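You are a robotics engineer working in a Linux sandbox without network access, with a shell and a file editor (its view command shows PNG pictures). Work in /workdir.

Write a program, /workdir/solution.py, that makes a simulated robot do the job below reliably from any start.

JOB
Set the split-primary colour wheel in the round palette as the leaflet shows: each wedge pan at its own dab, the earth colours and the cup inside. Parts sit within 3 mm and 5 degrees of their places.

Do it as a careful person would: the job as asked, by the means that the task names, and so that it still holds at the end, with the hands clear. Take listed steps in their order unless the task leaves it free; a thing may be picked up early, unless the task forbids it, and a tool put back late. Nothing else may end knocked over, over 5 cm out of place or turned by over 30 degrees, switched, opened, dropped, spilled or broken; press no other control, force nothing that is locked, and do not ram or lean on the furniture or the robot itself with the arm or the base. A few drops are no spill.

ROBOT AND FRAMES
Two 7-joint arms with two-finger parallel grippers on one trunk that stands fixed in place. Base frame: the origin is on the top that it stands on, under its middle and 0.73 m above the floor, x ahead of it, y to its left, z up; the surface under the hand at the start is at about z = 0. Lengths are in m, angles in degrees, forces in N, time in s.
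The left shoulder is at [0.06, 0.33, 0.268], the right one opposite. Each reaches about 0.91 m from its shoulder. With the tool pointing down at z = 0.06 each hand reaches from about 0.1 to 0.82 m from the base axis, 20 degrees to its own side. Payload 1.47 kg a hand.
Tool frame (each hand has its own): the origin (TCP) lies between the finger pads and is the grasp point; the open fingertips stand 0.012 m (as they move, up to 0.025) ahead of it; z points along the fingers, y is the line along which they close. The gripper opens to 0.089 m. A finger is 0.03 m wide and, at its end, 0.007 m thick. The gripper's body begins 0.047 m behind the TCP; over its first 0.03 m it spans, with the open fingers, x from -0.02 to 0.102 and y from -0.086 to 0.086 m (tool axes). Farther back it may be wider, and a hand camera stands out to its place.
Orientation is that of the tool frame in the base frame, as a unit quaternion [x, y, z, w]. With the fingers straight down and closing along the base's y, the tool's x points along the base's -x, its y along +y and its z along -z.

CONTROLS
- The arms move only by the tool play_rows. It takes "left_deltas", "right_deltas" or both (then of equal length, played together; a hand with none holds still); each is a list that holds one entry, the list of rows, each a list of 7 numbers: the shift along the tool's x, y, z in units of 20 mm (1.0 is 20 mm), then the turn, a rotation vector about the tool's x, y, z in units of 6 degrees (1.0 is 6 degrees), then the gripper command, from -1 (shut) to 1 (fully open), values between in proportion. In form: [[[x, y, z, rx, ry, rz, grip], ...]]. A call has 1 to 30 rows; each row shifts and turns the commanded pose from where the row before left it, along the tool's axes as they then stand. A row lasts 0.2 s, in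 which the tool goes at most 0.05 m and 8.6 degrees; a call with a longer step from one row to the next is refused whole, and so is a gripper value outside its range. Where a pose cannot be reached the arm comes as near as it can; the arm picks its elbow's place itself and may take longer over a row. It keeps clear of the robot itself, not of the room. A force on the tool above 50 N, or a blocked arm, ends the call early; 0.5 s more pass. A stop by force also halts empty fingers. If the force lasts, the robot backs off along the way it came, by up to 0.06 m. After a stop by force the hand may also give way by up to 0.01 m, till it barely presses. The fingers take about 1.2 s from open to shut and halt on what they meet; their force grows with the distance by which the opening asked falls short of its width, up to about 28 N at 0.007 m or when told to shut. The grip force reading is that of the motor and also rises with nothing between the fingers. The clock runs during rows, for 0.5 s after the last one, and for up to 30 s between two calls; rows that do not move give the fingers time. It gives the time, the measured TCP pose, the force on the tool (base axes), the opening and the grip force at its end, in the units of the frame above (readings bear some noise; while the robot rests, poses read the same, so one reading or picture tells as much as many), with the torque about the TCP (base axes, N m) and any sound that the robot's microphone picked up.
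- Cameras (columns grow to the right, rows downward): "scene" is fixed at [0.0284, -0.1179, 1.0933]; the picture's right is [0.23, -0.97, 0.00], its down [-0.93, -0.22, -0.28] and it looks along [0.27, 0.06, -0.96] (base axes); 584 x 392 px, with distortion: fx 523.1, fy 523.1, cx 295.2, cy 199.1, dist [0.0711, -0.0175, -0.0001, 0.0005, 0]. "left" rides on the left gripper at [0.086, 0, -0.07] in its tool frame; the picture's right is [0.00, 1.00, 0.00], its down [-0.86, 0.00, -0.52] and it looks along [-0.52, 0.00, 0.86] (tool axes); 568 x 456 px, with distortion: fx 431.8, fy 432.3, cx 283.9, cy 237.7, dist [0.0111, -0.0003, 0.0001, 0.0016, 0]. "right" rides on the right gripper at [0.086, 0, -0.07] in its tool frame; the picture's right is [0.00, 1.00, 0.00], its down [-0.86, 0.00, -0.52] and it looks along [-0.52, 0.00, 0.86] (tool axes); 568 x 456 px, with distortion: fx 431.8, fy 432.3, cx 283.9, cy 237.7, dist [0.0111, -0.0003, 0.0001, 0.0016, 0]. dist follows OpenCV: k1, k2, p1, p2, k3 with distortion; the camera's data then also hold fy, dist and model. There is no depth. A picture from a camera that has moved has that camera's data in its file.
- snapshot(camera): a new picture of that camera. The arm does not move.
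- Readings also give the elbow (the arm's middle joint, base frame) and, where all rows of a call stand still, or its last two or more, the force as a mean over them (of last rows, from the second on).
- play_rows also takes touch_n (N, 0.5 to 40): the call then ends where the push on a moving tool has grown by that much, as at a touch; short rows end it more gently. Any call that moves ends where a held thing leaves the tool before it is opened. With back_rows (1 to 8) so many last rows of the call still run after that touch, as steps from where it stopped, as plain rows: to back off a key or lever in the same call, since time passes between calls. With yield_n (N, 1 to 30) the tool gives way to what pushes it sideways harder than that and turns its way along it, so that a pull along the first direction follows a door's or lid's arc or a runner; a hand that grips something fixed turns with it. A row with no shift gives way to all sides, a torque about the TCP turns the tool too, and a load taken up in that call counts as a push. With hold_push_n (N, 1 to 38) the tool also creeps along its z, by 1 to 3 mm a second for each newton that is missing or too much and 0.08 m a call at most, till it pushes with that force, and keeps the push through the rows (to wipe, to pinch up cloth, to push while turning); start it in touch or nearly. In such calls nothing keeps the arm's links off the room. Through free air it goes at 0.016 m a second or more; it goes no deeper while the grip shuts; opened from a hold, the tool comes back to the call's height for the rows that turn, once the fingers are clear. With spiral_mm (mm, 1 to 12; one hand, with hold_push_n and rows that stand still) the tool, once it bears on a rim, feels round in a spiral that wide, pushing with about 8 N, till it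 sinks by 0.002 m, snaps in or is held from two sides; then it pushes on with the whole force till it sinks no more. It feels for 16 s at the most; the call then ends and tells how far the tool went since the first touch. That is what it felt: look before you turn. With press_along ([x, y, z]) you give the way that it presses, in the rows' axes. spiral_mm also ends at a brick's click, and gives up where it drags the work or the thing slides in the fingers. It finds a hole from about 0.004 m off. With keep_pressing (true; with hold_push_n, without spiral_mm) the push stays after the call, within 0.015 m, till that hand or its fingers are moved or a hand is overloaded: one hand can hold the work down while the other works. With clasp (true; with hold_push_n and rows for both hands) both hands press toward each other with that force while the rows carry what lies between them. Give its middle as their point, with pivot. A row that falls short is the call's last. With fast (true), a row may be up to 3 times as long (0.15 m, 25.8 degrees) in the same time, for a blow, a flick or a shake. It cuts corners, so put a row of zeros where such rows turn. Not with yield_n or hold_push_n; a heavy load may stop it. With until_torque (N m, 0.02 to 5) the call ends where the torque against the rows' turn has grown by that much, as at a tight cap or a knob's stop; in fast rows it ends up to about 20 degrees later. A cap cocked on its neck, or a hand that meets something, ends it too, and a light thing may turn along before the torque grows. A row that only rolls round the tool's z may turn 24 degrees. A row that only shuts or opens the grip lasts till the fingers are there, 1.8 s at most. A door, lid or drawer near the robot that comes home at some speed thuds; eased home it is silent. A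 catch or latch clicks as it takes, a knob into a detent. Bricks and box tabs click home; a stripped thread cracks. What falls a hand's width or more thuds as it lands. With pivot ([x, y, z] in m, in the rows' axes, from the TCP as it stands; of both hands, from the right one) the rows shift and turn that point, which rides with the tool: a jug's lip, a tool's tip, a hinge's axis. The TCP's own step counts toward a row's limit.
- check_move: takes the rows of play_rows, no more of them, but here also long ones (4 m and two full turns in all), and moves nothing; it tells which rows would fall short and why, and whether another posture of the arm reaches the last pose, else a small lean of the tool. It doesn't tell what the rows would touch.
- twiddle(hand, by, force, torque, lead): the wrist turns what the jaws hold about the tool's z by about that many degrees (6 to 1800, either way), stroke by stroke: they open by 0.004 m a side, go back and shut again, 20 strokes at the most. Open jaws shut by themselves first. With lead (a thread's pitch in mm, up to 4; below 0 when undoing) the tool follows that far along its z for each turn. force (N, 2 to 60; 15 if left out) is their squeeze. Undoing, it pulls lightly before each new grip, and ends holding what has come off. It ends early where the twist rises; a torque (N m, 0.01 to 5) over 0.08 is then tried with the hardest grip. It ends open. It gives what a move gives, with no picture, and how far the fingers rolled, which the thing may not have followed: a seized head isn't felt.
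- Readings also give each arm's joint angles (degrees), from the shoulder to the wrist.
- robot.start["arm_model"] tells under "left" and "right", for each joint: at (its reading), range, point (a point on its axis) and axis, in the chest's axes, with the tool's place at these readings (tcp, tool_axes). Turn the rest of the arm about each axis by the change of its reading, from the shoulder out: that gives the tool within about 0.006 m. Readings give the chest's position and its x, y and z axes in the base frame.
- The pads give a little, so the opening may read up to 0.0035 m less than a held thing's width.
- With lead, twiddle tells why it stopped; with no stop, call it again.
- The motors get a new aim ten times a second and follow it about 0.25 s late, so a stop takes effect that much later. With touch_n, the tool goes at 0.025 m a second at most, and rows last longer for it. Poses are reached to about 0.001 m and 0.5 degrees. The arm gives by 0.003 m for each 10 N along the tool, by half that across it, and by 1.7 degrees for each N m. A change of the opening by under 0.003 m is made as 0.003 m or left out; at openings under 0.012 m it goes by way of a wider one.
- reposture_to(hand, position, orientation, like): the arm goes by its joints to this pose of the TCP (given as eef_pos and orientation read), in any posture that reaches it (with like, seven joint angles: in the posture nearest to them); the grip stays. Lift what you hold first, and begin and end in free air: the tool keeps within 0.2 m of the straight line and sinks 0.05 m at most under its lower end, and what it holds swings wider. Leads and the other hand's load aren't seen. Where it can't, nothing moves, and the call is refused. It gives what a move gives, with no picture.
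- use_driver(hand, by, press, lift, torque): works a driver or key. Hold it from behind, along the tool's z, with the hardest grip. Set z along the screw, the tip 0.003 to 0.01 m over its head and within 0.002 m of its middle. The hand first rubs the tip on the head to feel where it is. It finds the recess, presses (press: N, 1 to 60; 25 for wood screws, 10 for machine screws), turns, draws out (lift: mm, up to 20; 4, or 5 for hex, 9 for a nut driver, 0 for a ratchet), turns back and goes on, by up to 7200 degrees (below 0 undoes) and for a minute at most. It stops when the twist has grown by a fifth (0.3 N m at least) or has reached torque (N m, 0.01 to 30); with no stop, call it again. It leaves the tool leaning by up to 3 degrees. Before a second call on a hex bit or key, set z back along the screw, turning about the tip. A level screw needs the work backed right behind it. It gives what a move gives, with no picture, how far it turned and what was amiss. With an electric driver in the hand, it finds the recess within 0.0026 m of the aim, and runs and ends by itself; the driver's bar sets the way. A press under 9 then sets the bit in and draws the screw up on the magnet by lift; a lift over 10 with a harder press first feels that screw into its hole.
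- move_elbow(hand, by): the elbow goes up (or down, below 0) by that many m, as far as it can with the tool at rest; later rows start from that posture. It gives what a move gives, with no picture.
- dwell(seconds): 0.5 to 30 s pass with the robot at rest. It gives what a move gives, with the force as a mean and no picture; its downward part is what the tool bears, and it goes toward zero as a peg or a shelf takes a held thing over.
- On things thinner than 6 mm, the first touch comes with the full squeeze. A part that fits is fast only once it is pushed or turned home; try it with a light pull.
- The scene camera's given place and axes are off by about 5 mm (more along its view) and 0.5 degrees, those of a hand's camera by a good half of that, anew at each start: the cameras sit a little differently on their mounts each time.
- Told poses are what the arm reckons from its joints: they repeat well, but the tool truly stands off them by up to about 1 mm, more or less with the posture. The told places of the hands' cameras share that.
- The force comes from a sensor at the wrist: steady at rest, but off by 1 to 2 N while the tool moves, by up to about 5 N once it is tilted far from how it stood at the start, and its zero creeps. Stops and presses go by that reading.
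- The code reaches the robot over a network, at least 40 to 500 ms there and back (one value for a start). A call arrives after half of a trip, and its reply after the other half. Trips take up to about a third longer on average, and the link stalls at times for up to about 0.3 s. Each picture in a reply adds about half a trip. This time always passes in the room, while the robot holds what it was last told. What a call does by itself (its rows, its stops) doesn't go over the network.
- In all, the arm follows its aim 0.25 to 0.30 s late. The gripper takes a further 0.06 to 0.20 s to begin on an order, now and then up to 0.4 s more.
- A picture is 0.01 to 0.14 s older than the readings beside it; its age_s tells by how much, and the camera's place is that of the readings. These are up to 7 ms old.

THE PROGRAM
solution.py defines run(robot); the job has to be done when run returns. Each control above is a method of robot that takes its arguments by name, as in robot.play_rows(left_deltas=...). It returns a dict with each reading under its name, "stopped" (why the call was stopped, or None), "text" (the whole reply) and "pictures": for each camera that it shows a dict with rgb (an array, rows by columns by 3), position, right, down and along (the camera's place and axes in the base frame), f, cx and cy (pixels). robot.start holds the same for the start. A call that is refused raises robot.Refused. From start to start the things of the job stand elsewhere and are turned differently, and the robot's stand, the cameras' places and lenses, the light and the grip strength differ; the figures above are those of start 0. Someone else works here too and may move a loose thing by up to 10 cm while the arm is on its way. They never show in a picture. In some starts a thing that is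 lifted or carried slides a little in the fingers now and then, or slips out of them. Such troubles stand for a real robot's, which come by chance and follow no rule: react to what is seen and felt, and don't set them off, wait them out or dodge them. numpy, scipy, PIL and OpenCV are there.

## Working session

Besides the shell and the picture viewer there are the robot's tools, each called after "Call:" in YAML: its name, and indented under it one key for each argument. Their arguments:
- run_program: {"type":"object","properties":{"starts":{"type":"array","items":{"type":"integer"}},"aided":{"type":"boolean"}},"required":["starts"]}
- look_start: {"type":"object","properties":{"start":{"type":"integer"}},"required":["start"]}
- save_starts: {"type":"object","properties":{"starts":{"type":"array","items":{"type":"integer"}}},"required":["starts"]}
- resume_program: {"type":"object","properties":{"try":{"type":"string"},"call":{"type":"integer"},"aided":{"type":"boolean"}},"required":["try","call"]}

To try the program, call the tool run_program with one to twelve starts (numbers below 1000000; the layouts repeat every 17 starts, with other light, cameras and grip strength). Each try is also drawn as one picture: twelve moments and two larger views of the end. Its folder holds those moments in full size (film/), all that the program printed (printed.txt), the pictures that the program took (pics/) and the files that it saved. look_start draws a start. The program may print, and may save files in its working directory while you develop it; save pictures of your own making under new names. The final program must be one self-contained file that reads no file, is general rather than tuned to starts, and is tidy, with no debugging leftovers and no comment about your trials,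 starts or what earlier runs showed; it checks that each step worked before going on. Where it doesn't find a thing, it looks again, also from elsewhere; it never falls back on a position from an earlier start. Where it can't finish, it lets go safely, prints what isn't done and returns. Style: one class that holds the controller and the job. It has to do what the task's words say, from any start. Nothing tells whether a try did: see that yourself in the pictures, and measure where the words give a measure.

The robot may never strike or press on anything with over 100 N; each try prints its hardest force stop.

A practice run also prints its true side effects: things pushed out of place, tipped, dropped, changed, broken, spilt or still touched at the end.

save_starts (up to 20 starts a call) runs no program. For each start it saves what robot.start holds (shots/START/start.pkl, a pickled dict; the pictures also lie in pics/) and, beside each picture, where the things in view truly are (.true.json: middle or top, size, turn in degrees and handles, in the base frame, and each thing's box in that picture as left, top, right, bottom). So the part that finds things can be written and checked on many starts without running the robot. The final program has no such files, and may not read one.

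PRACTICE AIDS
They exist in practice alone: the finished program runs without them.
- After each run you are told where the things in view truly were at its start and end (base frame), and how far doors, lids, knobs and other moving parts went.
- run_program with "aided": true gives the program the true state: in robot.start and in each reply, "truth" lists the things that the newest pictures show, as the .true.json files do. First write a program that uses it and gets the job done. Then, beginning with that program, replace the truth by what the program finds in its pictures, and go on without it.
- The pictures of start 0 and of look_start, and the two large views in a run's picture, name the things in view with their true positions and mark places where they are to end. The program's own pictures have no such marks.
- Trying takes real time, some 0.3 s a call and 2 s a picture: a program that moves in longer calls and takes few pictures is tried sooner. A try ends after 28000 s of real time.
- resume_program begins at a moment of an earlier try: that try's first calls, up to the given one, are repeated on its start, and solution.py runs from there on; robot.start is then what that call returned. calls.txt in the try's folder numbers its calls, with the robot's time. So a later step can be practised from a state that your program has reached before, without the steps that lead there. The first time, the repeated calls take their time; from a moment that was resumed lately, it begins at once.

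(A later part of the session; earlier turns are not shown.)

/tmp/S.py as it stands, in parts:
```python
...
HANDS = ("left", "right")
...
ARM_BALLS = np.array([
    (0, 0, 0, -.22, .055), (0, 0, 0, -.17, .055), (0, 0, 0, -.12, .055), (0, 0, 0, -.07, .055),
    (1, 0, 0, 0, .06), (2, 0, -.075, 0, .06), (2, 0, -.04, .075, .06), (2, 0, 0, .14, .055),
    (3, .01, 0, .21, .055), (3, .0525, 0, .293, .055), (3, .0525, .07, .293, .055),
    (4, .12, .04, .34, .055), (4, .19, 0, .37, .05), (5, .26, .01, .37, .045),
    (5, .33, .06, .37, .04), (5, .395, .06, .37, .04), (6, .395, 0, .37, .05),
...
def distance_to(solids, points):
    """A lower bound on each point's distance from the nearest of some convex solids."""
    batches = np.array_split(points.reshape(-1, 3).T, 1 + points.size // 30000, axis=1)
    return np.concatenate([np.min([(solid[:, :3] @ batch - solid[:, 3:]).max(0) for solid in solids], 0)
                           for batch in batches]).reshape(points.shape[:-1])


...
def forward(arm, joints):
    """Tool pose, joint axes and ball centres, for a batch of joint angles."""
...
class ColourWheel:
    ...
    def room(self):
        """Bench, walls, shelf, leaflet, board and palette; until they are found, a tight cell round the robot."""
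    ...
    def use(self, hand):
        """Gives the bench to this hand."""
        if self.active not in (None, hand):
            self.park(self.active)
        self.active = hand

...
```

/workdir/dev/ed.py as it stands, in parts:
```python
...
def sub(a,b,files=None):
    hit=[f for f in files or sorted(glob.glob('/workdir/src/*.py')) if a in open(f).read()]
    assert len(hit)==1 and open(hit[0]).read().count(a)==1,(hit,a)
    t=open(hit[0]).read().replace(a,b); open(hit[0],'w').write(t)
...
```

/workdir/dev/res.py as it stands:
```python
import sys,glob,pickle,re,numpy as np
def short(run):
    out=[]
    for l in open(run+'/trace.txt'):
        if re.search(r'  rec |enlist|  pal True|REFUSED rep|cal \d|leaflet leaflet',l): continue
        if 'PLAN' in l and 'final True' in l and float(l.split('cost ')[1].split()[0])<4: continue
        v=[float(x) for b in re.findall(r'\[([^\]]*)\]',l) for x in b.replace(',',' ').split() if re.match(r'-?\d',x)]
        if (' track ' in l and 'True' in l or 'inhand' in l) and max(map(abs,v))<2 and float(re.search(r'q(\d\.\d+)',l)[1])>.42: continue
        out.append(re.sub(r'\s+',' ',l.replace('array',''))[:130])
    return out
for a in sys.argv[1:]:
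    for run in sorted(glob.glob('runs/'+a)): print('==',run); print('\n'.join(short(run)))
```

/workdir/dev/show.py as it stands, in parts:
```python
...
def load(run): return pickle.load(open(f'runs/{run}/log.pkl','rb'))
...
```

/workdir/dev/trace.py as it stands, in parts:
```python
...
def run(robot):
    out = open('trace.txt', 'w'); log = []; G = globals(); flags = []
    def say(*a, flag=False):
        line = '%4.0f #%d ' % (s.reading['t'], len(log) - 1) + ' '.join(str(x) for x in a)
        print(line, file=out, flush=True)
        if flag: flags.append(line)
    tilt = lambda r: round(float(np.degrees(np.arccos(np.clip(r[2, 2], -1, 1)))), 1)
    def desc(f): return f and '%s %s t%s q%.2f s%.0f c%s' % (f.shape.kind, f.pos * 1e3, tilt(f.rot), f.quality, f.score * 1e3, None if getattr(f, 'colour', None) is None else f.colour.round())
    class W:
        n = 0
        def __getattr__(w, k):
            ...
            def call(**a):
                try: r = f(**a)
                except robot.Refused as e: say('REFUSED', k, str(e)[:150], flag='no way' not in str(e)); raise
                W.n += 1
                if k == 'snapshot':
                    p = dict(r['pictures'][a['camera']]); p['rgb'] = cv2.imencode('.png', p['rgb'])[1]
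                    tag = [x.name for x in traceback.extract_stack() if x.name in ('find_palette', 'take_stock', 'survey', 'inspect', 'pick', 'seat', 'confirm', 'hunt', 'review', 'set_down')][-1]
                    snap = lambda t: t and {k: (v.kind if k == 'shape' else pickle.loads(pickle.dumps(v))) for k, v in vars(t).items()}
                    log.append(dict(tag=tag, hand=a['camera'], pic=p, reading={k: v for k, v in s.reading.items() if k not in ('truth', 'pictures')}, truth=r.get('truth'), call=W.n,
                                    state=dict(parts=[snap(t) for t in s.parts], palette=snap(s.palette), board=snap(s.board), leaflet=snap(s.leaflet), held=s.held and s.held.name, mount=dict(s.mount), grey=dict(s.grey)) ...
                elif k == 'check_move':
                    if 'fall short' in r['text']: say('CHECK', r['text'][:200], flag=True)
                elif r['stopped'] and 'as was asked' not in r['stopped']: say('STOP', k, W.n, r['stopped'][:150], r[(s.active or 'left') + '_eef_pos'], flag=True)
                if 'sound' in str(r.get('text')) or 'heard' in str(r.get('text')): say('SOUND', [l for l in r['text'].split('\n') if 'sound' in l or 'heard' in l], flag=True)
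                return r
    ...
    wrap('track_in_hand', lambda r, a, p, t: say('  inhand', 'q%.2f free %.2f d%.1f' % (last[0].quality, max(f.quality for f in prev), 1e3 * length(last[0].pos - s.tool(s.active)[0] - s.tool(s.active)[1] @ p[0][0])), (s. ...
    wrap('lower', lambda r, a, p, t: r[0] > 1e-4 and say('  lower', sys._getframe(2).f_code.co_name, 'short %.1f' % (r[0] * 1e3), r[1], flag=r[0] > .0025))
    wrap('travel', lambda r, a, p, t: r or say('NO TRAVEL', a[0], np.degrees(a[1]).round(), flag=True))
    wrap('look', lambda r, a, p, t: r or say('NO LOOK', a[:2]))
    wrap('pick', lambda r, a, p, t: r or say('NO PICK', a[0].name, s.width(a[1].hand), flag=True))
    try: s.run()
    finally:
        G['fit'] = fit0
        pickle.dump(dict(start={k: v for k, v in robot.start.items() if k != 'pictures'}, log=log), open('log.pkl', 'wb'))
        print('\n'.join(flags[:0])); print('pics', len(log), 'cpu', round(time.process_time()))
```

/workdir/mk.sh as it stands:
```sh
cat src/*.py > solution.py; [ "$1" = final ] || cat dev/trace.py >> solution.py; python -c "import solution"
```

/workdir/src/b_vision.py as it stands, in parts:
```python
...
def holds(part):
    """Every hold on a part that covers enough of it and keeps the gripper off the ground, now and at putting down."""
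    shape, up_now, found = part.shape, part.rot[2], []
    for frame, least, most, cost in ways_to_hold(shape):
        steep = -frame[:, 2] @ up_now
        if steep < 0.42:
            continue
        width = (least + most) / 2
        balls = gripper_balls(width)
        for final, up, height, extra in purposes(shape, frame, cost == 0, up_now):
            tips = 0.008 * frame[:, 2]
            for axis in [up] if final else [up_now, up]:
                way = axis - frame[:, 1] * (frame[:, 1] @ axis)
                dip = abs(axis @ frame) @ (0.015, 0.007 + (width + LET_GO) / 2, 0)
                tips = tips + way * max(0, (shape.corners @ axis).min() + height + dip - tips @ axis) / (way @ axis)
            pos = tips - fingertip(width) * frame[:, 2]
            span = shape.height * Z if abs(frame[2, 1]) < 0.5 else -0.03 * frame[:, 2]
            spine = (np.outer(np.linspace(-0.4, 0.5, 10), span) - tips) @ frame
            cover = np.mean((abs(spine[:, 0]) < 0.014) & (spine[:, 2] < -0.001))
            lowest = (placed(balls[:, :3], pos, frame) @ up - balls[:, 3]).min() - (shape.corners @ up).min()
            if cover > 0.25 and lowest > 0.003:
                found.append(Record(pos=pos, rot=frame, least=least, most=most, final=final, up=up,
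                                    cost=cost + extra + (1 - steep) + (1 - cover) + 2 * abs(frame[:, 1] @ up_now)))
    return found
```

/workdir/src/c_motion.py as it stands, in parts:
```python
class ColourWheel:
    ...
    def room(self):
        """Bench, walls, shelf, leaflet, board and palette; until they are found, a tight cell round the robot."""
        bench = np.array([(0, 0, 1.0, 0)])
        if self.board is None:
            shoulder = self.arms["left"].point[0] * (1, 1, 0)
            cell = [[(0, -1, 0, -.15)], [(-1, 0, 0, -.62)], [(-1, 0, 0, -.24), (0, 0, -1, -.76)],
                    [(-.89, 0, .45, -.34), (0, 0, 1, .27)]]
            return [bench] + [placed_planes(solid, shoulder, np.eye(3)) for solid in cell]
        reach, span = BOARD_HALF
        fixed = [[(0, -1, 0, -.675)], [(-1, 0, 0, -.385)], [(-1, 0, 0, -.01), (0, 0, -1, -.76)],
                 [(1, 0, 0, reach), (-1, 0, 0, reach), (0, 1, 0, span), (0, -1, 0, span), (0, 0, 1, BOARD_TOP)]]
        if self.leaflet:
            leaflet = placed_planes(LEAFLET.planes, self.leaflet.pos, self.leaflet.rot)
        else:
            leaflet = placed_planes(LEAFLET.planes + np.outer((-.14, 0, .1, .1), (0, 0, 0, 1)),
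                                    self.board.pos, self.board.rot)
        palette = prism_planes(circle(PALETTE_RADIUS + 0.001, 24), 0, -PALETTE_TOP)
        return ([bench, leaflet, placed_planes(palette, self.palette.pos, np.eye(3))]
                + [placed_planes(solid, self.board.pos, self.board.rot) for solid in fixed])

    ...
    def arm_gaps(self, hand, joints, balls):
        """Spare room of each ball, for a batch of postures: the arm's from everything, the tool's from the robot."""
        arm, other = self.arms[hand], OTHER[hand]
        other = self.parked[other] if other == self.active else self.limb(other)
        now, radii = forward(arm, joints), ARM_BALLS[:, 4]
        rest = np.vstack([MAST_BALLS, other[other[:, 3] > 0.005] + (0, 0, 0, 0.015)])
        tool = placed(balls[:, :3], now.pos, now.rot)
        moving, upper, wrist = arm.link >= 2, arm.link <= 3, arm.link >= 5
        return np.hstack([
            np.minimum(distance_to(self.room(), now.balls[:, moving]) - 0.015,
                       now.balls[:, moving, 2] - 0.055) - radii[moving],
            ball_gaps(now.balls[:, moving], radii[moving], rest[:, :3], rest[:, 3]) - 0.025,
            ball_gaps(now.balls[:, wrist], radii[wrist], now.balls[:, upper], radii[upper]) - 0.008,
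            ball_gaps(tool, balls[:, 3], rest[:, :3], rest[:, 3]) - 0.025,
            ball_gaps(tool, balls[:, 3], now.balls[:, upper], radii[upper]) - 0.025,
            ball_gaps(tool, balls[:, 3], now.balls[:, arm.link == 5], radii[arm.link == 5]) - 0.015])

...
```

```bash
cd /workdir; cat > /tmp/e.py <<'E'
from dev.ed import *
sub("if steep < 0.42:\n", "if steep < 0.42 or least < most and up_now[2] < 0.9:\n")
sub("[(0, -1, 0, -.675)]", "[(0, -1, 0, -.668)]")
t = open('dev/trace.py').read()
t = t.replace("'inspect', 'pick', 'seat'", "'inspect', 'shove', 'pick', 'seat'")
t = t.replace("log = []; G", "log = []; moves = []; G")
t = t.replace("                W.n += 1\n", """                W.n += 1
                if k in ('reposture_to', 'play_rows', 'move_elbow'):
                    h = a.get('hand') or [x for x in HANDS if x + '_deltas' in a][0]; q1 = r[h + '_joint angles']
                    gap = (distance_to(s.room()[1:], forward(s.arms[h], np.radians(q1)).balls[0]) - ARM_BALLS[:, 4])[5:].min()
                    moves.append(dict(k=k, hand=h, q0=s.reading[h + '_joint angles'], like=a.get('like'), q1=q1, dt=r['t'] - s.reading['t'], held=bool(s.held), gap=gap, n=W.n, stopped=r['stopped']))
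                    if gap < .02 and s.board and not (len(moves) > 1 and moves[-2]['gap'] < gap + .002): say('NEAR', k, W.n, h, 'gap %.3f' % gap, q1)
                    if 'leant' in r['text']: say('LEANT', [l for l in r['text'].split('\\n') if 'leant' in l])
""")
t = t.replace("log=log), open", "log=log, moves=moves), open")
open('dev/trace.py', 'w').write(t)
E
PYTHONPATH=. python /tmp/e.py; sh mk.sh; cat dev/ed.py
```

```text
import glob
def sub(a,b,files=None):
    hit=[f for f in files or sorted(glob.glob('/workdir/src/*.py')) if a in open(f).read()]
    assert len(hit)==1 and open(hit[0]).read().count(a)==1,(hit,a)
    t=open(hit[0]).read().replace(a,b); open(hit[0],'w').write(t)
def func(name,text):
    import re
    for f in sorted(glob.glob('/workdir/src/*.py')):
        t=open(f).read(); m=re.search(r'^( *)def %s\(.*\n(?:(?:\1 .*)?\n)*?(?=\n*(?:\Z|\1?\S))'%name,t,re.M)
        if m: open(f,'w').write(t[:m.start()]+text.strip('\n')+'\n'+t[m.end():]); return
    raise KeyError(name)
```

Call:
run_program:
  starts: [3,4,6,7,11]
  aided: true

```text
start 3: the program ran to its end; ended at 711 s after 432 calls; force stops 0; side effects: none; picture: runs/019_start3/film.png
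truly, at the start (base frame, m): scarlet wedge pan middle [0.391, 0.337, 0.022], turned 165.0 degrees; mixed orange wedge pan middle [0.251, -0.21, 0.022], turned 170.0 degrees; gamboge wedge pan middle [0.432, 0.155, 0.022], turned 169.0 degrees; lemon yellow wedge pan middle [0.351, -0.365, 0.022], turned 113.0 degrees; mixed green wedge pan middle [0.221, 0.14, 0.022], turned 91.0 degrees; phthalo blue wedge pan middle [0.478, -0.43, 0.022], turned -57.0 degrees; ultramarine wedge pan middle [0.371, 0.238, 0.022], turned 61.0 degrees; mixed violet wedge pan middle [0.447, -0.242, 0.022], turned -118.0 degrees; permanent rose wedge pan middle [0.242, -0.455, 0.022], turned -155.0 degrees; yellow ochre round pan middle [0.34, 0.167, 0.022], turned 105.0 degrees; red sienna round pan middle [0.281, -0.318, 0.022], turned 115.0 degrees; raw umber round pan middle [0.433, 0.259, 0.022], turned -93.0 degrees; sap green round pan middle [0.35, -0.445, 0.022], turned -146.0 degrees; cool grey round pan middle [0.335, -0.203, 0.022], turned 89.0 degrees; steel dipper cup middle [0.432, -0.333, 0.032], turned -90.0 degrees; round palette middle [0.34, -0.045, 0.02], turned -90.0 degrees
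truly, at the end (base frame, m): scarlet wedge pan middle [0.429, -0.077, 0.03], turned -109.0 degrees; mixed orange wedge pan middle [0.387, -0.127, 0.03], turned -150.0 degrees; gamboge wedge pan middle [0.324, -0.139, 0.03], turned 170.0 degrees; lemon yellow wedge pan middle [0.268, -0.106, 0.03], turned 130.0 degrees; mixed green wedge pan middle [0.245, -0.046, 0.03], turned 90.0 degrees; phthalo blue wedge pan middle [0.268, 0.015, 0.03], turned 50.0 degrees; ultramarine wedge pan middle [0.324, 0.048, 0.03], turned 10.0 degrees; mixed violet wedge pan middle [0.387, 0.037, 0.03], turned -30.0 degrees; permanent rose wedge pan middle [0.429, -0.013, 0.03], turned -70.0 degrees; yellow ochre round pan middle [0.382, -0.07, 0.03], turned 117.0 degrees; red sienna round pan middle [0.34, -0.094, 0.03], turned 128.0 degrees; raw umber round pan middle [0.298, -0.07, 0.03], turned 177.0 degrees; sap green round pan middle [0.298, -0.021, 0.03], turned -11.0 degrees; indigo round pan middle [0.34, 0.003, 0.03], turned -41.0 degrees; cool grey round pan middle [0.382, -0.021, 0.03], turned 133.0 degrees; steel dipper cup middle [0.34, -0.045, 0.04], turned -31.0 degrees
The colour wheel is set.

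pics 73 cpu 51

start 4: the program ran to its end; ended at 648 s after 428 calls; force stops 0; side effects: none; picture: runs/019_start4/film.png
truly, at the start (base frame, m): scarlet wedge pan middle [0.364, 0.348, 0.022], turned -42.0 degrees; mixed orange wedge pan middle [0.248, -0.245, 0.022], turned 8.0 degrees; gamboge wedge pan middle [0.465, 0.135, 0.022], turned -71.0 degrees; lemon yellow wedge pan middle [0.352, -0.315, 0.022], turned 0.0 degrees; mixed green wedge pan middle [0.258, 0.141, 0.022], turned -56.0 degrees; phthalo blue wedge pan middle [0.453, -0.461, 0.022], turned -143.0 degrees; ultramarine wedge pan middle [0.327, 0.219, 0.022], turned -12.0 degrees; mixed violet wedge pan middle [0.432, -0.245, 0.022], turned 0.0 degrees; permanent rose wedge pan middle [0.258, -0.46, 0.022], turned -148.0 degrees; yellow ochre round pan middle [0.377, 0.131, 0.022], turned 162.0 degrees; red sienna round pan middle [0.26, -0.317, 0.022], turned 163.0 degrees; raw umber round pan middle [0.476, 0.287, 0.022], turned 92.0 degrees; sap green round pan middle [0.314, -0.379, 0.022], turned 4.0 degrees; indigo round pan middle [0.186, 0.239, 0.015], turned 51.0 degrees; cool grey round pan middle [0.34, -0.245, 0.022], turned -90.0 degrees; steel dipper cup middle [0.462, -0.326, 0.032], turned -25.0 degrees
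truly, at the end (base frame, m): scarlet wedge pan middle [0.429, -0.077, 0.03], turned -110.0 degrees; mixed orange wedge pan middle [0.387, -0.127, 0.03], turned -150.0 degrees; gamboge wedge pan middle [0.324, -0.138, 0.03], turned 170.0 degrees; lemon yellow wedge pan middle [0.268, -0.106, 0.03], turned 130.0 degrees; mixed green wedge pan middle [0.246, -0.046, 0.03], turned 90.0 degrees; phthalo blue wedge pan middle [0.267, 0.015, 0.03], turned 50.0 degrees; ultramarine wedge pan middle [0.323, 0.048, 0.03], turned 10.0 degrees; mixed violet wedge pan middle [0.388, 0.037, 0.03], turned -30.0 degrees; permanent rose wedge pan middle [0.429, -0.012, 0.03], turned -70.0 degrees; yellow ochre round pan middle [0.382, -0.069, 0.03], turned 117.0 degrees; red sienna round pan middle [0.34, -0.093, 0.03], turned 147.0 degrees; raw umber round pan middle [0.299, -0.069, 0.03], turned -11.0 degrees; sap green round pan middle [0.298, -0.021, 0.03], turned 125.0 degrees; indigo round pan middle [0.34, 0.004, 0.03], turned 89.0 degrees; cool grey round pan middle [0.382, -0.021, 0.03], turned -103.0 degrees; steel dipper cup middle [0.34, -0.045, 0.04], turned 5.0 degrees
The colour wheel is set.

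pics 73 cpu 55

start 6: the program ran to its end; ended at 788 s after 505 calls; force stops 0; side effects: none; picture: runs/019_start6/film.png
truly, at the start (base frame, m): scarlet wedge pan middle [0.398, 0.161, 0.022], turned 157.0 degrees; mixed orange wedge pan middle [0.239, -0.414, 0.022], turned 41.0 degrees; gamboge wedge pan middle [0.429, -0.013, 0.022], turned -66.0 degrees; lemon yellow wedge pan middle [0.339, -0.506, 0.022], turned 89.0 degrees; phthalo blue wedge pan middle [0.452, -0.568, 0.022], turned 124.0 degrees; ultramarine wedge pan middle [0.315, 0.078, 0.022], turned -75.0 degrees; mixed violet wedge pan middle [0.452, -0.359, 0.022], turned 165.0 degrees; permanent rose wedge pan middle [0.249, -0.591, 0.022], turned 175.0 degrees; yellow ochre round pan middle [0.345, -0.026, 0.022], turned 127.0 degrees; red sienna round pan middle [0.205, -0.498, 0.022], turned 176.0 degrees; raw umber round pan middle [0.445, 0.089, 0.022], turned -74.0 degrees; sap green round pan middle [0.329, -0.647, 0.015], turned -2.0 degrees; cool grey round pan middle [0.38, -0.405, 0.022], turned 164.0 degrees; steel dipper cup middle [0.405, -0.493, 0.032], turned -31.0 degrees; colour wheel leaflet middle [0.604, -0.273, 0.133], turned -90.0 degrees; round palette middle [0.34, -0.195, 0.02], turned -90.0 degrees
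truly, at the end (base frame, m): scarlet wedge pan middle [0.429, -0.227, 0.03], turned -110.0 degrees; mixed orange wedge pan middle [0.388, -0.277, 0.03], turned -150.0 degrees; gamboge wedge pan middle [0.324, -0.288, 0.03], turned 171.0 degrees; lemon yellow wedge pan middle [0.267, -0.256, 0.03], turned 130.0 degrees; mixed green wedge pan middle [0.246, -0.196, 0.03], turned 90.0 degrees; phthalo blue wedge pan middle [0.268, -0.134, 0.03], turned 50.0 degrees; ultramarine wedge pan middle [0.324, -0.102, 0.03], turned 10.0 degrees; yellow ochre round pan middle [0.383, -0.219, 0.03], turned 83.0 degrees; red sienna round pan middle [0.34, -0.243, 0.03], turned 176.0 degrees; raw umber round pan middle [0.298, -0.219, 0.03], turned -133.0 degrees; sap green round pan middle [0.298, -0.171, 0.03], turned -119.0 degrees; indigo round pan middle [0.34, -0.147, 0.03], turned -66.0 degrees; steel dipper cup middle [0.34, -0.195, 0.04], turned -20.0 degrees
The colour wheel is set.

pics 89 cpu 57

start 7: the program ran to its end; ended at 834 s after 541 calls; force stops 0; side effects: none; picture: runs/019_start7/film.png
truly, at the start (base frame, m): scarlet wedge pan middle [0.284, 0.459, 0.022], turned 52.0 degrees; mixed orange wedge pan middle [0.217, -0.108, 0.022], turned -175.0 degrees; gamboge wedge pan middle [0.432, 0.255, 0.022], turned 169.0 degrees; lemon yellow wedge pan middle [0.31, -0.224, 0.022], turned -91.0 degrees; mixed green wedge pan middle [0.248, 0.255, 0.022], turned 170.0 degrees; phthalo blue wedge pan middle [0.368, -0.325, 0.022], turned 83.0 degrees; ultramarine wedge pan middle [0.365, 0.333, 0.022], turned -2.0 degrees; mixed violet wedge pan middle [0.4, -0.159, 0.022], turned 110.0 degrees; permanent rose wedge pan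 middle [0.261, -0.297, 0.022], turned 88.0 degrees; yellow ochre round pan middle [0.34, 0.255, 0.022], turned -90.0 degrees; red sienna round pan middle [0.259, -0.207, 0.022], turned 46.0 degrees; raw umber round pan middle [0.502, 0.322, 0.015], turned -87.0 degrees; sap green round pan middle [0.275, -0.402, 0.015], turned -4.0 degrees; indigo round pan middle [0.206, 0.381, 0.022], turned 11.0 degrees; cool grey round pan middle [0.337, -0.116, 0.022], turned -173.0 degrees; steel dipper cup middle [0.432, -0.233, 0.032], turned -90.0 degrees
truly, at the end (base frame, m): scarlet wedge pan middle [0.429, 0.023, 0.03], turned -110.0 degrees; mixed orange wedge pan middle [0.387, -0.026, 0.03], turned -150.0 degrees; gamboge wedge pan middle [0.324, -0.038, 0.03], turned 170.0 degrees; lemon yellow wedge pan middle [0.268, -0.005, 0.03], turned 130.0 degrees; mixed green wedge pan middle [0.245, 0.055, 0.03], turned 90.0 degrees; phthalo blue wedge pan middle [0.267, 0.116, 0.03], turned 50.0 degrees; ultramarine wedge pan middle [0.324, 0.149, 0.03], turned 10.0 degrees; mixed violet wedge pan middle [0.387, 0.137, 0.03], turned -30.0 degrees; permanent rose wedge pan middle [0.429, 0.088, 0.03], turned -70.0 degrees; yellow ochre round pan middle [0.382, 0.03, 0.03], turned -93.0 degrees; red sienna round pan middle [0.34, 0.007, 0.03], turned 31.0 degrees; raw umber round pan middle [0.298, 0.031, 0.03], turned 67.0 degrees; sap green round pan middle [0.297, 0.08, 0.03], turned -73.0 degrees; indigo round pan middle [0.34, 0.104, 0.03], turned -169.0 degrees; cool grey round pan middle [0.383, 0.08, 0.03], turned -173.0 degrees; steel dipper cup middle [0.34, 0.056, 0.04], turned -75.0 degrees
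The colour wheel is set.

pics 95 cpu 62

start 11: the program ran to its end; ended at 1017 s after 573 calls; force stops 0; side effects: none; picture: runs/019_start11/film.png
truly, at the start (base frame, m): scarlet wedge pan middle [0.338, 0.457, 0.022], turned -26.0 degrees; mixed orange wedge pan middle [0.188, -0.108, 0.019], turned 15.0 degrees; gamboge wedge pan middle [0.412, 0.245, 0.022], turned -133.0 degrees; lemon yellow wedge pan middle [0.384, -0.206, 0.022], turned -154.0 degrees; mixed green wedge pan middle [0.172, 0.298, 0.016], turned 87.0 degrees; phthalo blue wedge pan middle [0.419, -0.363, 0.022], turned 123.0 degrees; ultramarine wedge pan middle [0.308, 0.362, 0.022], turned 99.0 degrees; mixed violet wedge pan middle [0.458, -0.13, 0.022], turned -92.0 degrees; permanent rose wedge pan middle [0.214, -0.342, 0.022], turned 46.0 degrees; yellow ochre round pan middle [0.334, 0.219, 0.022], turned 179.0 degrees; red sienna round pan middle [0.226, -0.166, 0.022], turned -14.0 degrees; raw umber round pan middle [0.474, 0.395, 0.022], turned 31.0 degrees; sap green round pan middle [0.317, -0.357, 0.022], turned 167.0 degrees; indigo round pan middle [0.234, 0.383, 0.022], turned -38.0 degrees; cool grey round pan middle [0.378, -0.108, 0.022], turned -40.0 degrees; steel dipper cup middle [0.534, -0.205, 0.018], turned 100.0 degrees
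truly, at the end (base frame, m): scarlet wedge pan middle [0.429, 0.022, 0.03], turned -110.0 degrees; mixed orange wedge pan middle [0.388, -0.027, 0.03], turned -150.0 degrees; gamboge wedge pan middle [0.324, -0.038, 0.03], turned 170.0 degrees; lemon yellow wedge pan middle [0.268, -0.006, 0.03], turned 130.0 degrees; mixed green wedge pan middle [0.246, 0.055, 0.03], turned 90.0 degrees; phthalo blue wedge pan middle [0.268, 0.116, 0.03], turned 50.0 degrees; ultramarine wedge pan middle [0.324, 0.148, 0.03], turned 10.0 degrees; mixed violet wedge pan middle [0.388, 0.137, 0.03], turned -30.0 degrees; permanent rose wedge pan middle [0.429, 0.087, 0.03], turned -70.0 degrees; yellow ochre round pan middle [0.382, 0.031, 0.03], turned -169.0 degrees; red sienna round pan middle [0.34, 0.007, 0.03], turned -29.0 degrees; raw umber round pan middle [0.298, 0.031, 0.03], turned -90.0 degrees; sap green round pan middle [0.298, 0.079, 0.03], turned 167.0 degrees; indigo round pan middle [0.34, 0.103, 0.03], turned 37.0 degrees; cool grey round pan middle [0.382, 0.079, 0.03], turned 2.0 degrees; steel dipper cup middle [0.34, 0.055, 0.04], turned -102.0 degrees
The colour wheel is set.

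pics 102 cpu 85
```

```bash
cd /workdir; cat > dev/chk.py <<'E'
import sys,glob,pickle,numpy as np
B={'umber':210,'sienna':270,'ochre':330,'grey':30,'indigo':90,'sap':150,'cup':0,'rose':20,'scarlet':340,'lemon':220,'gamboge':260,'phthalo':140,'ultramarine':100,'violet':60,'mixed green':180,'orange':300}
for a in sys.argv[1:]:
  for run in sorted(glob.glob('runs/'+a)):
    D=pickle.load(open(run+'/log.pkl','rb')); T={t['name']:t for e in D['log'] for t in e['truth'] or []}
    if not T: print(run,'no truth'); continue
    pal=next(t for n,t in T.items() if 'palette' in n); c=np.array(pal['middle']); yaw=pal.get('turn',pal.get('turned',-90))+90; worst=[0,0,0]
    for k,b in B.items():
        t=next(t for n,t in T.items() if k in n); r=0 if k=='cup' else .049 if 'round' in t['name'] else .0945
        p=c[:2]+r*np.array([np.cos(np.radians(b+yaw)),np.sin(np.radians(b+yaw))]); e=[np.linalg.norm(t['middle'][:2]-p)*1e3,abs(t['middle'][2]-(.04 if k=='cup' else .03))*1e3,abs((t.get('turn',t.get('turned'))-(b+yaw-90)+180)%360-180) if r>.05 else 0]
        worst=np.maximum(worst,e)
    print(run,np.round(worst,1),'min gap %.3f'%min([m['gap'] for m in D.get('moves',[])[12:]] or [9]))
E
python - <<'E'
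import pickle
D=pickle.load(open('runs/019_start6/log.pkl','rb')); print(D['log'][-1]['truth'][0])
E
python dev/chk.py '019*'; python dev/res.py '019*'
```

```text
{'name': 'scarlet wedge pan', 'centre': [0.429, -0.227, 0.03], 'size': [0.072, 0.031, 0.02], 'yaw': -110.0, 'tilt': 0, 'foot_top_z': [0.02, 0.04]}
== runs/019_start11
 306 #35 inhand q0.36 free 0.45 d0.2 [0. 0. 0.] [0. 0. 0.] 0.0299 
 336 #38 inhand q0.39 free 0.44 d0.8 [0. 0. 0.] [0. 0. 0.] 0.0292 
 381 #41 inhand q0.39 free 0.43 d0.8 [0. 0. 0.] [0. 0. 0.] 0.0296 
 416 #44 inhand q0.41 free 0.43 d0.3 [0. 0. 0.] [0. 0. 0.] 0.0299 
 427 #45 PLAN steel cup 89.1 right final False cost 16.6 w 0.036 open 0.041 tooltilt 15 up [-0.1 0.5 0.9] cpu 0.6 
 446 #46 spot (([ 322. , -135.2, 46.8]), 60.0, ([ 8., 16., 0., 131., 41., 84., -156.])) 
 460 #46 forget steel cup set_down 
 755 #73 PLAN mixed green 86.3 None cpu 0.3 
 755 #73 SHOVE mixed green ('left', ([179. , 359.3, 24.9, 179. , 299.3, 24.9]), 30.0) cpu 5.4 
 770 #74 track mixed green False q0.29 free 0.26 moved [ 0.9 -2.5 0. ] 
 770 #74 forget mixed green approach 
 816 #82 PLAN mixed green 90.6 left final False cost 17.9 w 0.020 open 0.036 tooltilt 60 up [-0.3 0.6 0.7] cpu 0.4 
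 836 #83 spot (([407.1, 252.6, 58.8]), 47.69999999999999, ([ 36., 25., 0., 108., -25., 90., 66.])) 
 850 #83 forget mixed green set_down 
 879 #88 PLAN mixed green 91.2 left final False cost 15.5 w 0.020 open 0.036 tooltilt 15 up [-0.6 -0.2 0.7] cpu 0.3 
 894 #89 spot (([404.8, 253.1, 47.4]), 47.69999999999999, ([ 36., 26., 0., 108., -25., 88., 66.])) 
 907 #89 forget mixed green set_down 
== runs/019_start3
 145 #19 inhand q0.41 free 0.46 d0.5 [0. 0. 0.] [0. 0. 0.] 0.03 
 178 #22 inhand q0.32 free 0.48 d0.5 [-0. 0.2 -1.2] [-0. -2. -0.] 0.03 
 186 #22 lower seat short 2.1 [ 0. -0.2 0.8] 
 210 #25 inhand q0.38 free 0.47 d0.8 [0. 0. 0.] [0. 0. 0.] 0.0295 
 239 #28 inhand q0.36 free 0.37 d0.5 [0. 0. 0.] [0. 0. 0.] 0.0295 
 250 #29 PLAN indigo 0.0 left final False cost 11.8 w 0.030 open 0.046 tooltilt 30 up [0. 0. 1.] cpu 3.4 
 270 #30 spot (([377.2, 467. , 32.3]), 30.0, ([-23., 11., 0., 124., -1., 75., -2.])) 
 283 #30 forget indigo set_down 
 354 #38 inhand q0.49 free 0.54 d1.3 [-2.4 -0.1 0.8] [ 0. -2.1 0. ] 0.03 
 450 #47 inhand q0.68 free 0.73 d1.2 [-2.1 0.2 0.9] [-0. -0.4 0.1] 0.0307 
 650 #65 lower seat short 4.9 [-0.2 0.7 0.6] 
== runs/019_start4
 142 #19 inhand q0.41 free 0.48 d0.4 [0. 0. 0.] [0. 0. 0.] 0.03 
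 234 #29 PLAN indigo 30.5 left final False cost 11.6 w 0.030 open 0.046 tooltilt 30 up [0. 0. 1.] cpu 2.6 
 250 #30 spot (([441.9, 264. , 41.4]), 60.0, ([ -8., 35., 0., 101., 28., 99., -158.])) 
 260 #30 forget indigo set_down 
 408 #47 inhand q0.51 free 0.72 d1.3 [-2.6 0.5 2.6] [ 0. -1.2 0.3] 0.0309 
== runs/019_start6
 169 #23 forget raw umber pick 
 169 #23 NO PICK raw umber 0.046 
 236 #31 inhand q0.38 free 0.48 d0.5 [0. 0. 0.] [0. 0. 0.] 0.0291 
 333 #41 PLAN sap green 89.9 right final False cost 12.1 w 0.030 open 0.046 tooltilt 30 up [0. 0. 1.] cpu 1.4 
 349 #42 spot (([ 358. , -681.7, 29. ]), 60.0, ([-39., 57., 0., 61., -19., 119., 161.])) 
 362 #42 forget sap green set_down 
 433 #50 lower seat short 3.0 [ 0.1 0.1 -0.2] 
 444 #51 lower seat short 3.5 [-0.2 -0.6 0.6] 
 454 #52 lower seat short 6.9 [-0.2 0.2 0.3] 
 698 #78 PLAN mixed orange 0.0 right final False cost 11.7 w 0.031 open 0.047 tooltilt 15 up [0. 0. 1.] cpu 0.9 
 712 #79 spot (([ 374.9, -404.1, 43.6]), 15.0, ([ -9., -6., 0., 145., -9., 55., 157.])) 
 721 #79 forget mixed orange set_down 
== runs/019_start7
 158 #27 PLAN raw umber 90.4 left final False cost 13.8 w 0.030 open 0.046 tooltilt 0 up [0. 0.5 0.9] cpu 0.2 
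 188 #28 spot (([436.7, 427.9, 41.1]), 60.0, ([ -31., 37., 0., 98., 25., 101., -159.])) 
 201 #28 forget raw umber set_down 
 293 #39 inhand q0.55 free 0.60 d2.3 [-0.1 -0.6 2.1] [-0. -2.2 -0. ] 0.0297 
 367 #46 PLAN sap green 92.3 right final False cost 12.2 w 0.030 open 0.046 tooltilt 32 up [0. 0. 1.] cpu 0.9 
 384 #47 spot (([ 386.1, -448.4, 28.7]), 60.0, ([ -4., 32., 0., 106., -21., 99., 164.])) 
 397 #47 forget sap green set_down 
 430 #52 inhand q0.42 free 0.43 d0.3 [0. 0. 0.] [0. 0. 0.] 0.0299 
 479 #57 track permanent rose True q0.88 free 0.88 moved [-0.1 -2. 0. ] 
 607 #69 STOP play_rows 388 stopped in row 5 (right hand): the held thing left the tool; the commanded pose is now the measured on
 608 #69 forget phthalo blue still_held 
 608 #69 NO PICK phthalo blue 0.0231 
 650 #74 inhand q0.18 free 0.68 d0.5 [0. 0.3 3.5] [ 0. -1. -0.] 0.0308 
 719 #81 PLAN mixed green 0.0 left final False cost 11.6 w 0.031 open 0.047 tooltilt 15 up [0. 0. 1.] cpu 0.5 
 731 #82 spot (([404. , 264.2, 43.8]), 15.0, ([ 12., -0., 0., 138., -2., 58., -6.])) 
 740 #82 forget mixed green set_down Traceback (most recent call last):
  File "/workdir/dev/chk.py", line 7, in <module>
    pal=next(t for n,t in T.items() if 'palette' in n); c=np.array(pal['middle']); yaw=pal.get('turn',pal.get('turned',-90))+90; worst=[0,0,0]
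StopIteration
```

```bash
cd /workdir; python - <<'E'
import pickle,glob,numpy as np
np.set_printoptions(precision=0,suppress=True,linewidth=200)
M=[dict(m,run=r[-8:]) for r in sorted(glob.glob('runs/019*')) for m in pickle.load(open(r+'/log.pkl','rb'))['moves']]
R=[m for m in M if m['k']=='reposture_to']
d=np.array([np.abs(np.subtract(m['q1'],m['like'])).max() for m in R]); print(len(R),np.percentile(d,[25,50,75,90,95,99,100]).round(1).tolist())
for k in np.argsort(-d)[:14]: m=R[k]; print(m['run'],m['hand'][0],np.array(m['q0']),np.array(m['like']),np.subtract(m['q1'],m['like']),'%.1f'%m['dt'])
P=[m for m in M if m['k']=='play_rows']
d=np.array([abs(m['q1'][2]-m['q0'][2]) for m in P]); print(np.percentile(d,[50,90,99,100]).round(1).tolist())
for k in np.argsort(-d)[:5]: m=P[k]; print(m['run'],m['hand'][0],np.array(m['q0']),np.subtract(m['q1'],m['q0']),'%.1f'%m['dt'])
import matplotlib; matplotlib.use('Agg')
E
```

```text
472 [0.5, 1.2, 2.5, 5.5, 7.7, 11.0, 13.5]
9_start3 l [-22. -14.  -1. 154.  -0.  41. -83.] [ 49.   3.   0. 135.   0.  42. -71.] [-13.  -0.  13.   0.  -1.  -0.   1.] 3.5
_start11 r [ 45.   2.  12. 115.  -1.  63. -83.] [ 53.  -2.   0. 120.   0.  62. 153.] [-13.   0.  13.  -0.   1.   0.  -1.] 6.3
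_start11 r [ 43.   7.  -0. 132.   0.  41.  13.] [ 57.   2.   0. 115.   0.  63. -83.] [-12.   0.  12.  -0.  -1.  -0.   0.] 3.1
9_start6 r [ -1.  -3.  -3. 143.  -0.  41.  11.] [  33.   -3.    0.  143.   -0.   40. -117.] [-11.  -0.  11.   0.   1.  -0.  -0.] 3.4
9_start7 r [ 47.   4.   9. 112.  -1.  63. -43.] [  55.   -3.    0.  121.   -0.   62. -165.] [-11.  -0.  11.   0.   1.  -0.  -1.] 3.6
_start11 l [  8. -36.   0. 168.   4.  73.   6.] [ 91.   1. -48. 146. -16.  87.  84.] [-11.  -0.  11.   0.  -0.  -0.   0.] 2.8
_start11 r [ 20. -12.   1. 152.   0.  40.  -6.] [ 57.  -5.   0. 144.   0.  40. 107.] [-10.  -0.  10.   0.   1.  -0.  -1.] 3.4
9_start4 r [-22.   0.   4. 138.  -0.  41. 125.] [ 59.  -2.   0. 141.  -0.  41.   9.] [-9. -0. 10.  0.  0. -0. -0.] 3.2
9_start7 r [ 50.   3.   2. 114.  -0.  63.  72.] [ 56.   5.   0. 112.  -0.  63. -44.] [-9. -0.  9.  0. -1. -0.  0.] 3.5
9_start7 l [ -2.  13.   1. 120.   4.  59.  16.] [-15.  -1.  17. 138.  15.  35.  90.] [ 9.  0. -9. -0. -0.  0.  0.] 2.7
9_start6 r [ -10.   -4.   -1.  111.    5.   82. -152.] [-56.  -5.   0. 111.  -0.  74.  34.] [ 9. -0. -8. -0. -1.  0.  1.] 4.9
9_start4 r [-30.  -6.   0. 114.  -0.  72.  71.] [   8.   -5.    0.  112.    8.   80. -134.] [-9. -0.  8.  0.  1.  0. -1.] 5.2
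9_start7 l [  38.  -19.  -15.  119.   -5.   80. -155.] [ -7.   0.   2. 123.  -6. 101. -87.] [ 8.  0. -8. -0.  0.  0. -0.] 2.4
9_start3 l [ 43.  15.   2. 103.   8.  71.  42.] [ 51.  -6.   0. 131.   7.  47. -33.] [-8. -0.  8.  0.  1.  0. -1.] 3.1
[0.1, 0.4, 6.5, 31.5]
_start11 l [145.  37. -64. 160.  12.  64. 144.] [ 27.  -4. -32.   2.  -9.  14.  -0.] 2.0
_start11 l [161.  32. -83. 161.   6.  72. 144.] [-16.   4.  19.  -2.   6.  -8.  -1.] 2.6
_start11 l [172.  35. -95. 162.   4.  78. 141.] [-11.  -3.  12.  -0.   1.  -6.   3.] 2.9
9_start7 l [  36.  -15.  -46.  164.  158.  -28. -109.] [ -5. -14.   9.  -2.  -2. -17.   4.] 1.9
_start11 l [ 28.  -5. -42. 157. 173. -27.  52.] [ -4. -13.   9.  -2.  -8. -15.  11.] 2.0Traceback (most recent call last):
  File "<stdin>", line 10, in <module>
ModuleNotFoundError: No module named 'matplotlib'
```

```bash
cd /workdir; cat > dev/chk.py <<'E'
import sys,glob,pickle,numpy as np
B={'umber':210,'sienna':270,'ochre':330,'grey':30,'indigo':90,'sap':150,'cup':0,'rose':20,'scarlet':340,'lemon':220,'gamboge':260,'phthalo':140,'ultramarine':100,'violet':60,'mixed green':180,'orange':300}
for a in sys.argv[1:]:
  for run in sorted(glob.glob('runs/'+a)):
    D=pickle.load(open(run+'/log.pkl','rb')); T={t['name']:t for e in [dict(truth=D['start'].get('truth'))]+D['log'] for t in e['truth'] or []}
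    if not T: print(run,'no truth'); continue
    pal=next((t for n,t in T.items() if 'palette' in n),None); worst=[0,0,0,0]
    c,yaw=(np.array(pal['centre']),pal['yaw']+90) if pal else ((D['log'][-1]['state']['palette']['pos']/.005).round()*.005,0)
    for k,b in B.items():
        t=next(t for n,t in T.items() if k in n); r=0 if k=='cup' else .049 if 'round' in t['name'] else .0945
        p=c[:2]+r*np.array([np.cos(np.radians(b+yaw)),np.sin(np.radians(b+yaw))]); e=[np.linalg.norm(t['centre'][:2]-p)*1e3,abs(t['centre'][2]-(.04 if k=='cup' else .03))*1e3,abs((t['yaw']-(b+yaw-90)+180)%360-180) if r>.05 else 0,t['tilt']]
        worst=np.maximum(worst,e)
    print(run,bool(pal),c[:2],'xy z yaw tilt',np.round(worst,1),'min gap %.3f'%min([m['gap'] for m in D.get('moves',[])[12:]] or [9]))
E
python dev/chk.py '019*'; python - <<'E'
import pickle,glob,numpy as np
np.set_printoptions(precision=0,suppress=True,linewidth=200)
M=[dict(m,run=r[-8:]) for r in sorted(glob.glob('runs/019*')) for m in pickle.load(open(r+'/log.pkl','rb'))['moves']]
R=[m for m in M if m['k']=='reposture_to']
D=np.array([np.abs(np.subtract(m['q1'],m['q0'])) for m in R]); t=np.array([m['dt'] for m in R])
for k in range(0,len(R),16): print(D[k],'%.1f'%t[k],R[k]['held'])
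E
```

```text
runs/019_start11 False [0.34  0.055] xy z yaw tilt [1. 0. 0. 0.] min gap 0.048
runs/019_start3 True [ 0.34  -0.045] xy z yaw tilt [1.1 0.  1.  0. ] min gap 0.043
runs/019_start4 False [ 0.34  -0.045] xy z yaw tilt [1.5 0.  0.  0. ] min gap 0.053
runs/019_start6 True [ 0.34  -0.195] xy z yaw tilt [1.1 0.  1.  0. ] min gap 0.029
runs/019_start7 False [0.34  0.055] xy z yaw tilt [1. 0. 0. 0.] min gap 0.050
[ 36.  19.  17.  18.   8.   2. 248.] 5.9 False
[ 7. 56.  1. 37.  2. 14. 34.] 2.8 False
[ 1. 14.  1. 14. 12.  4. 68.] 2.3 False
[14. 22.  2. 34.  1. 12. 29.] 2.2 True
[  8.  10.   3.  16.  19.  25. 107.] 3.6 True
[81. 39.  2.  5.  0. 34. 63.] 4.1 False
[36.  4.  0. 32.  3.  6. 39.] 1.9 False
[26. 50.  2. 49. 31. 53. 99.] 3.2 False
[  5.   4.   1.   5.   1.   0. 235.] 6.3 False
[43. 32.  0.  7.  0. 25. 33.] 2.8 False
[17. 26.  5. 36.  1. 10. 35.] 2.8 True
[74. 43.  7. 32.  1. 11. 30.] 2.6 False
[31. 12.  1. 12.  1.  0. 20.] 2.5 True
[ 30.  37.   3.  33.  28.  10. 112.] 3.1 False
[31. 54.  8. 25.  2. 27. 20.] 2.4 False
[62. 70. 35. 63. 32. 25.  8.] 2.6 True
[76. 63.  0. 31.  1. 31. 57.] 3.1 False
[72. 11.  1. 26.  0. 37. 75.] 2.3 False
[0. 0. 0. 0. 0. 0. 0.] 1.5 False
[18. 25.  1. 28.  0.  3. 59.] 2.5 False
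[65. 20.  1. 12.  1.  8. 65.] 2.5 True
[50. 14.  1. 14.  0.  1. 38.] 2.4 True
[27. 31.  2. 23.  1.  8. 79.] 2.5 True
[ 0. 18.  6. 19.  8. 11. 90.] 3.0 False
[ 30.  13.   8.  15.   9.   7. 205.] 5.2 False
[ 22.  14.  27.  27.  25.  39. 158.] 3.9 False
[ 10.  25.  22.  20. 127.  65. 135.] 3.6 False
[40. 17.  5. 17.  0.  0. 14.] 2.6 False
[ 10.  14.   2.  15.   2.  29. 175.] 4.4 False
[43.  3.  2.  2.  1.  0. 25.] 1.8 True
```

```bash
cd /workdir; cat > /tmp/e.py <<'E'
from dev.ed import *
sub("np.minimum(distance_to(self.room(), now.balls[:, moving]) - 0.015,", "np.minimum(distance_to(self.room(), now.balls[:, moving]) - 0.022,")
E
PYTHONPATH=. python /tmp/e.py; sh mk.sh
```

```text
(no output)
```

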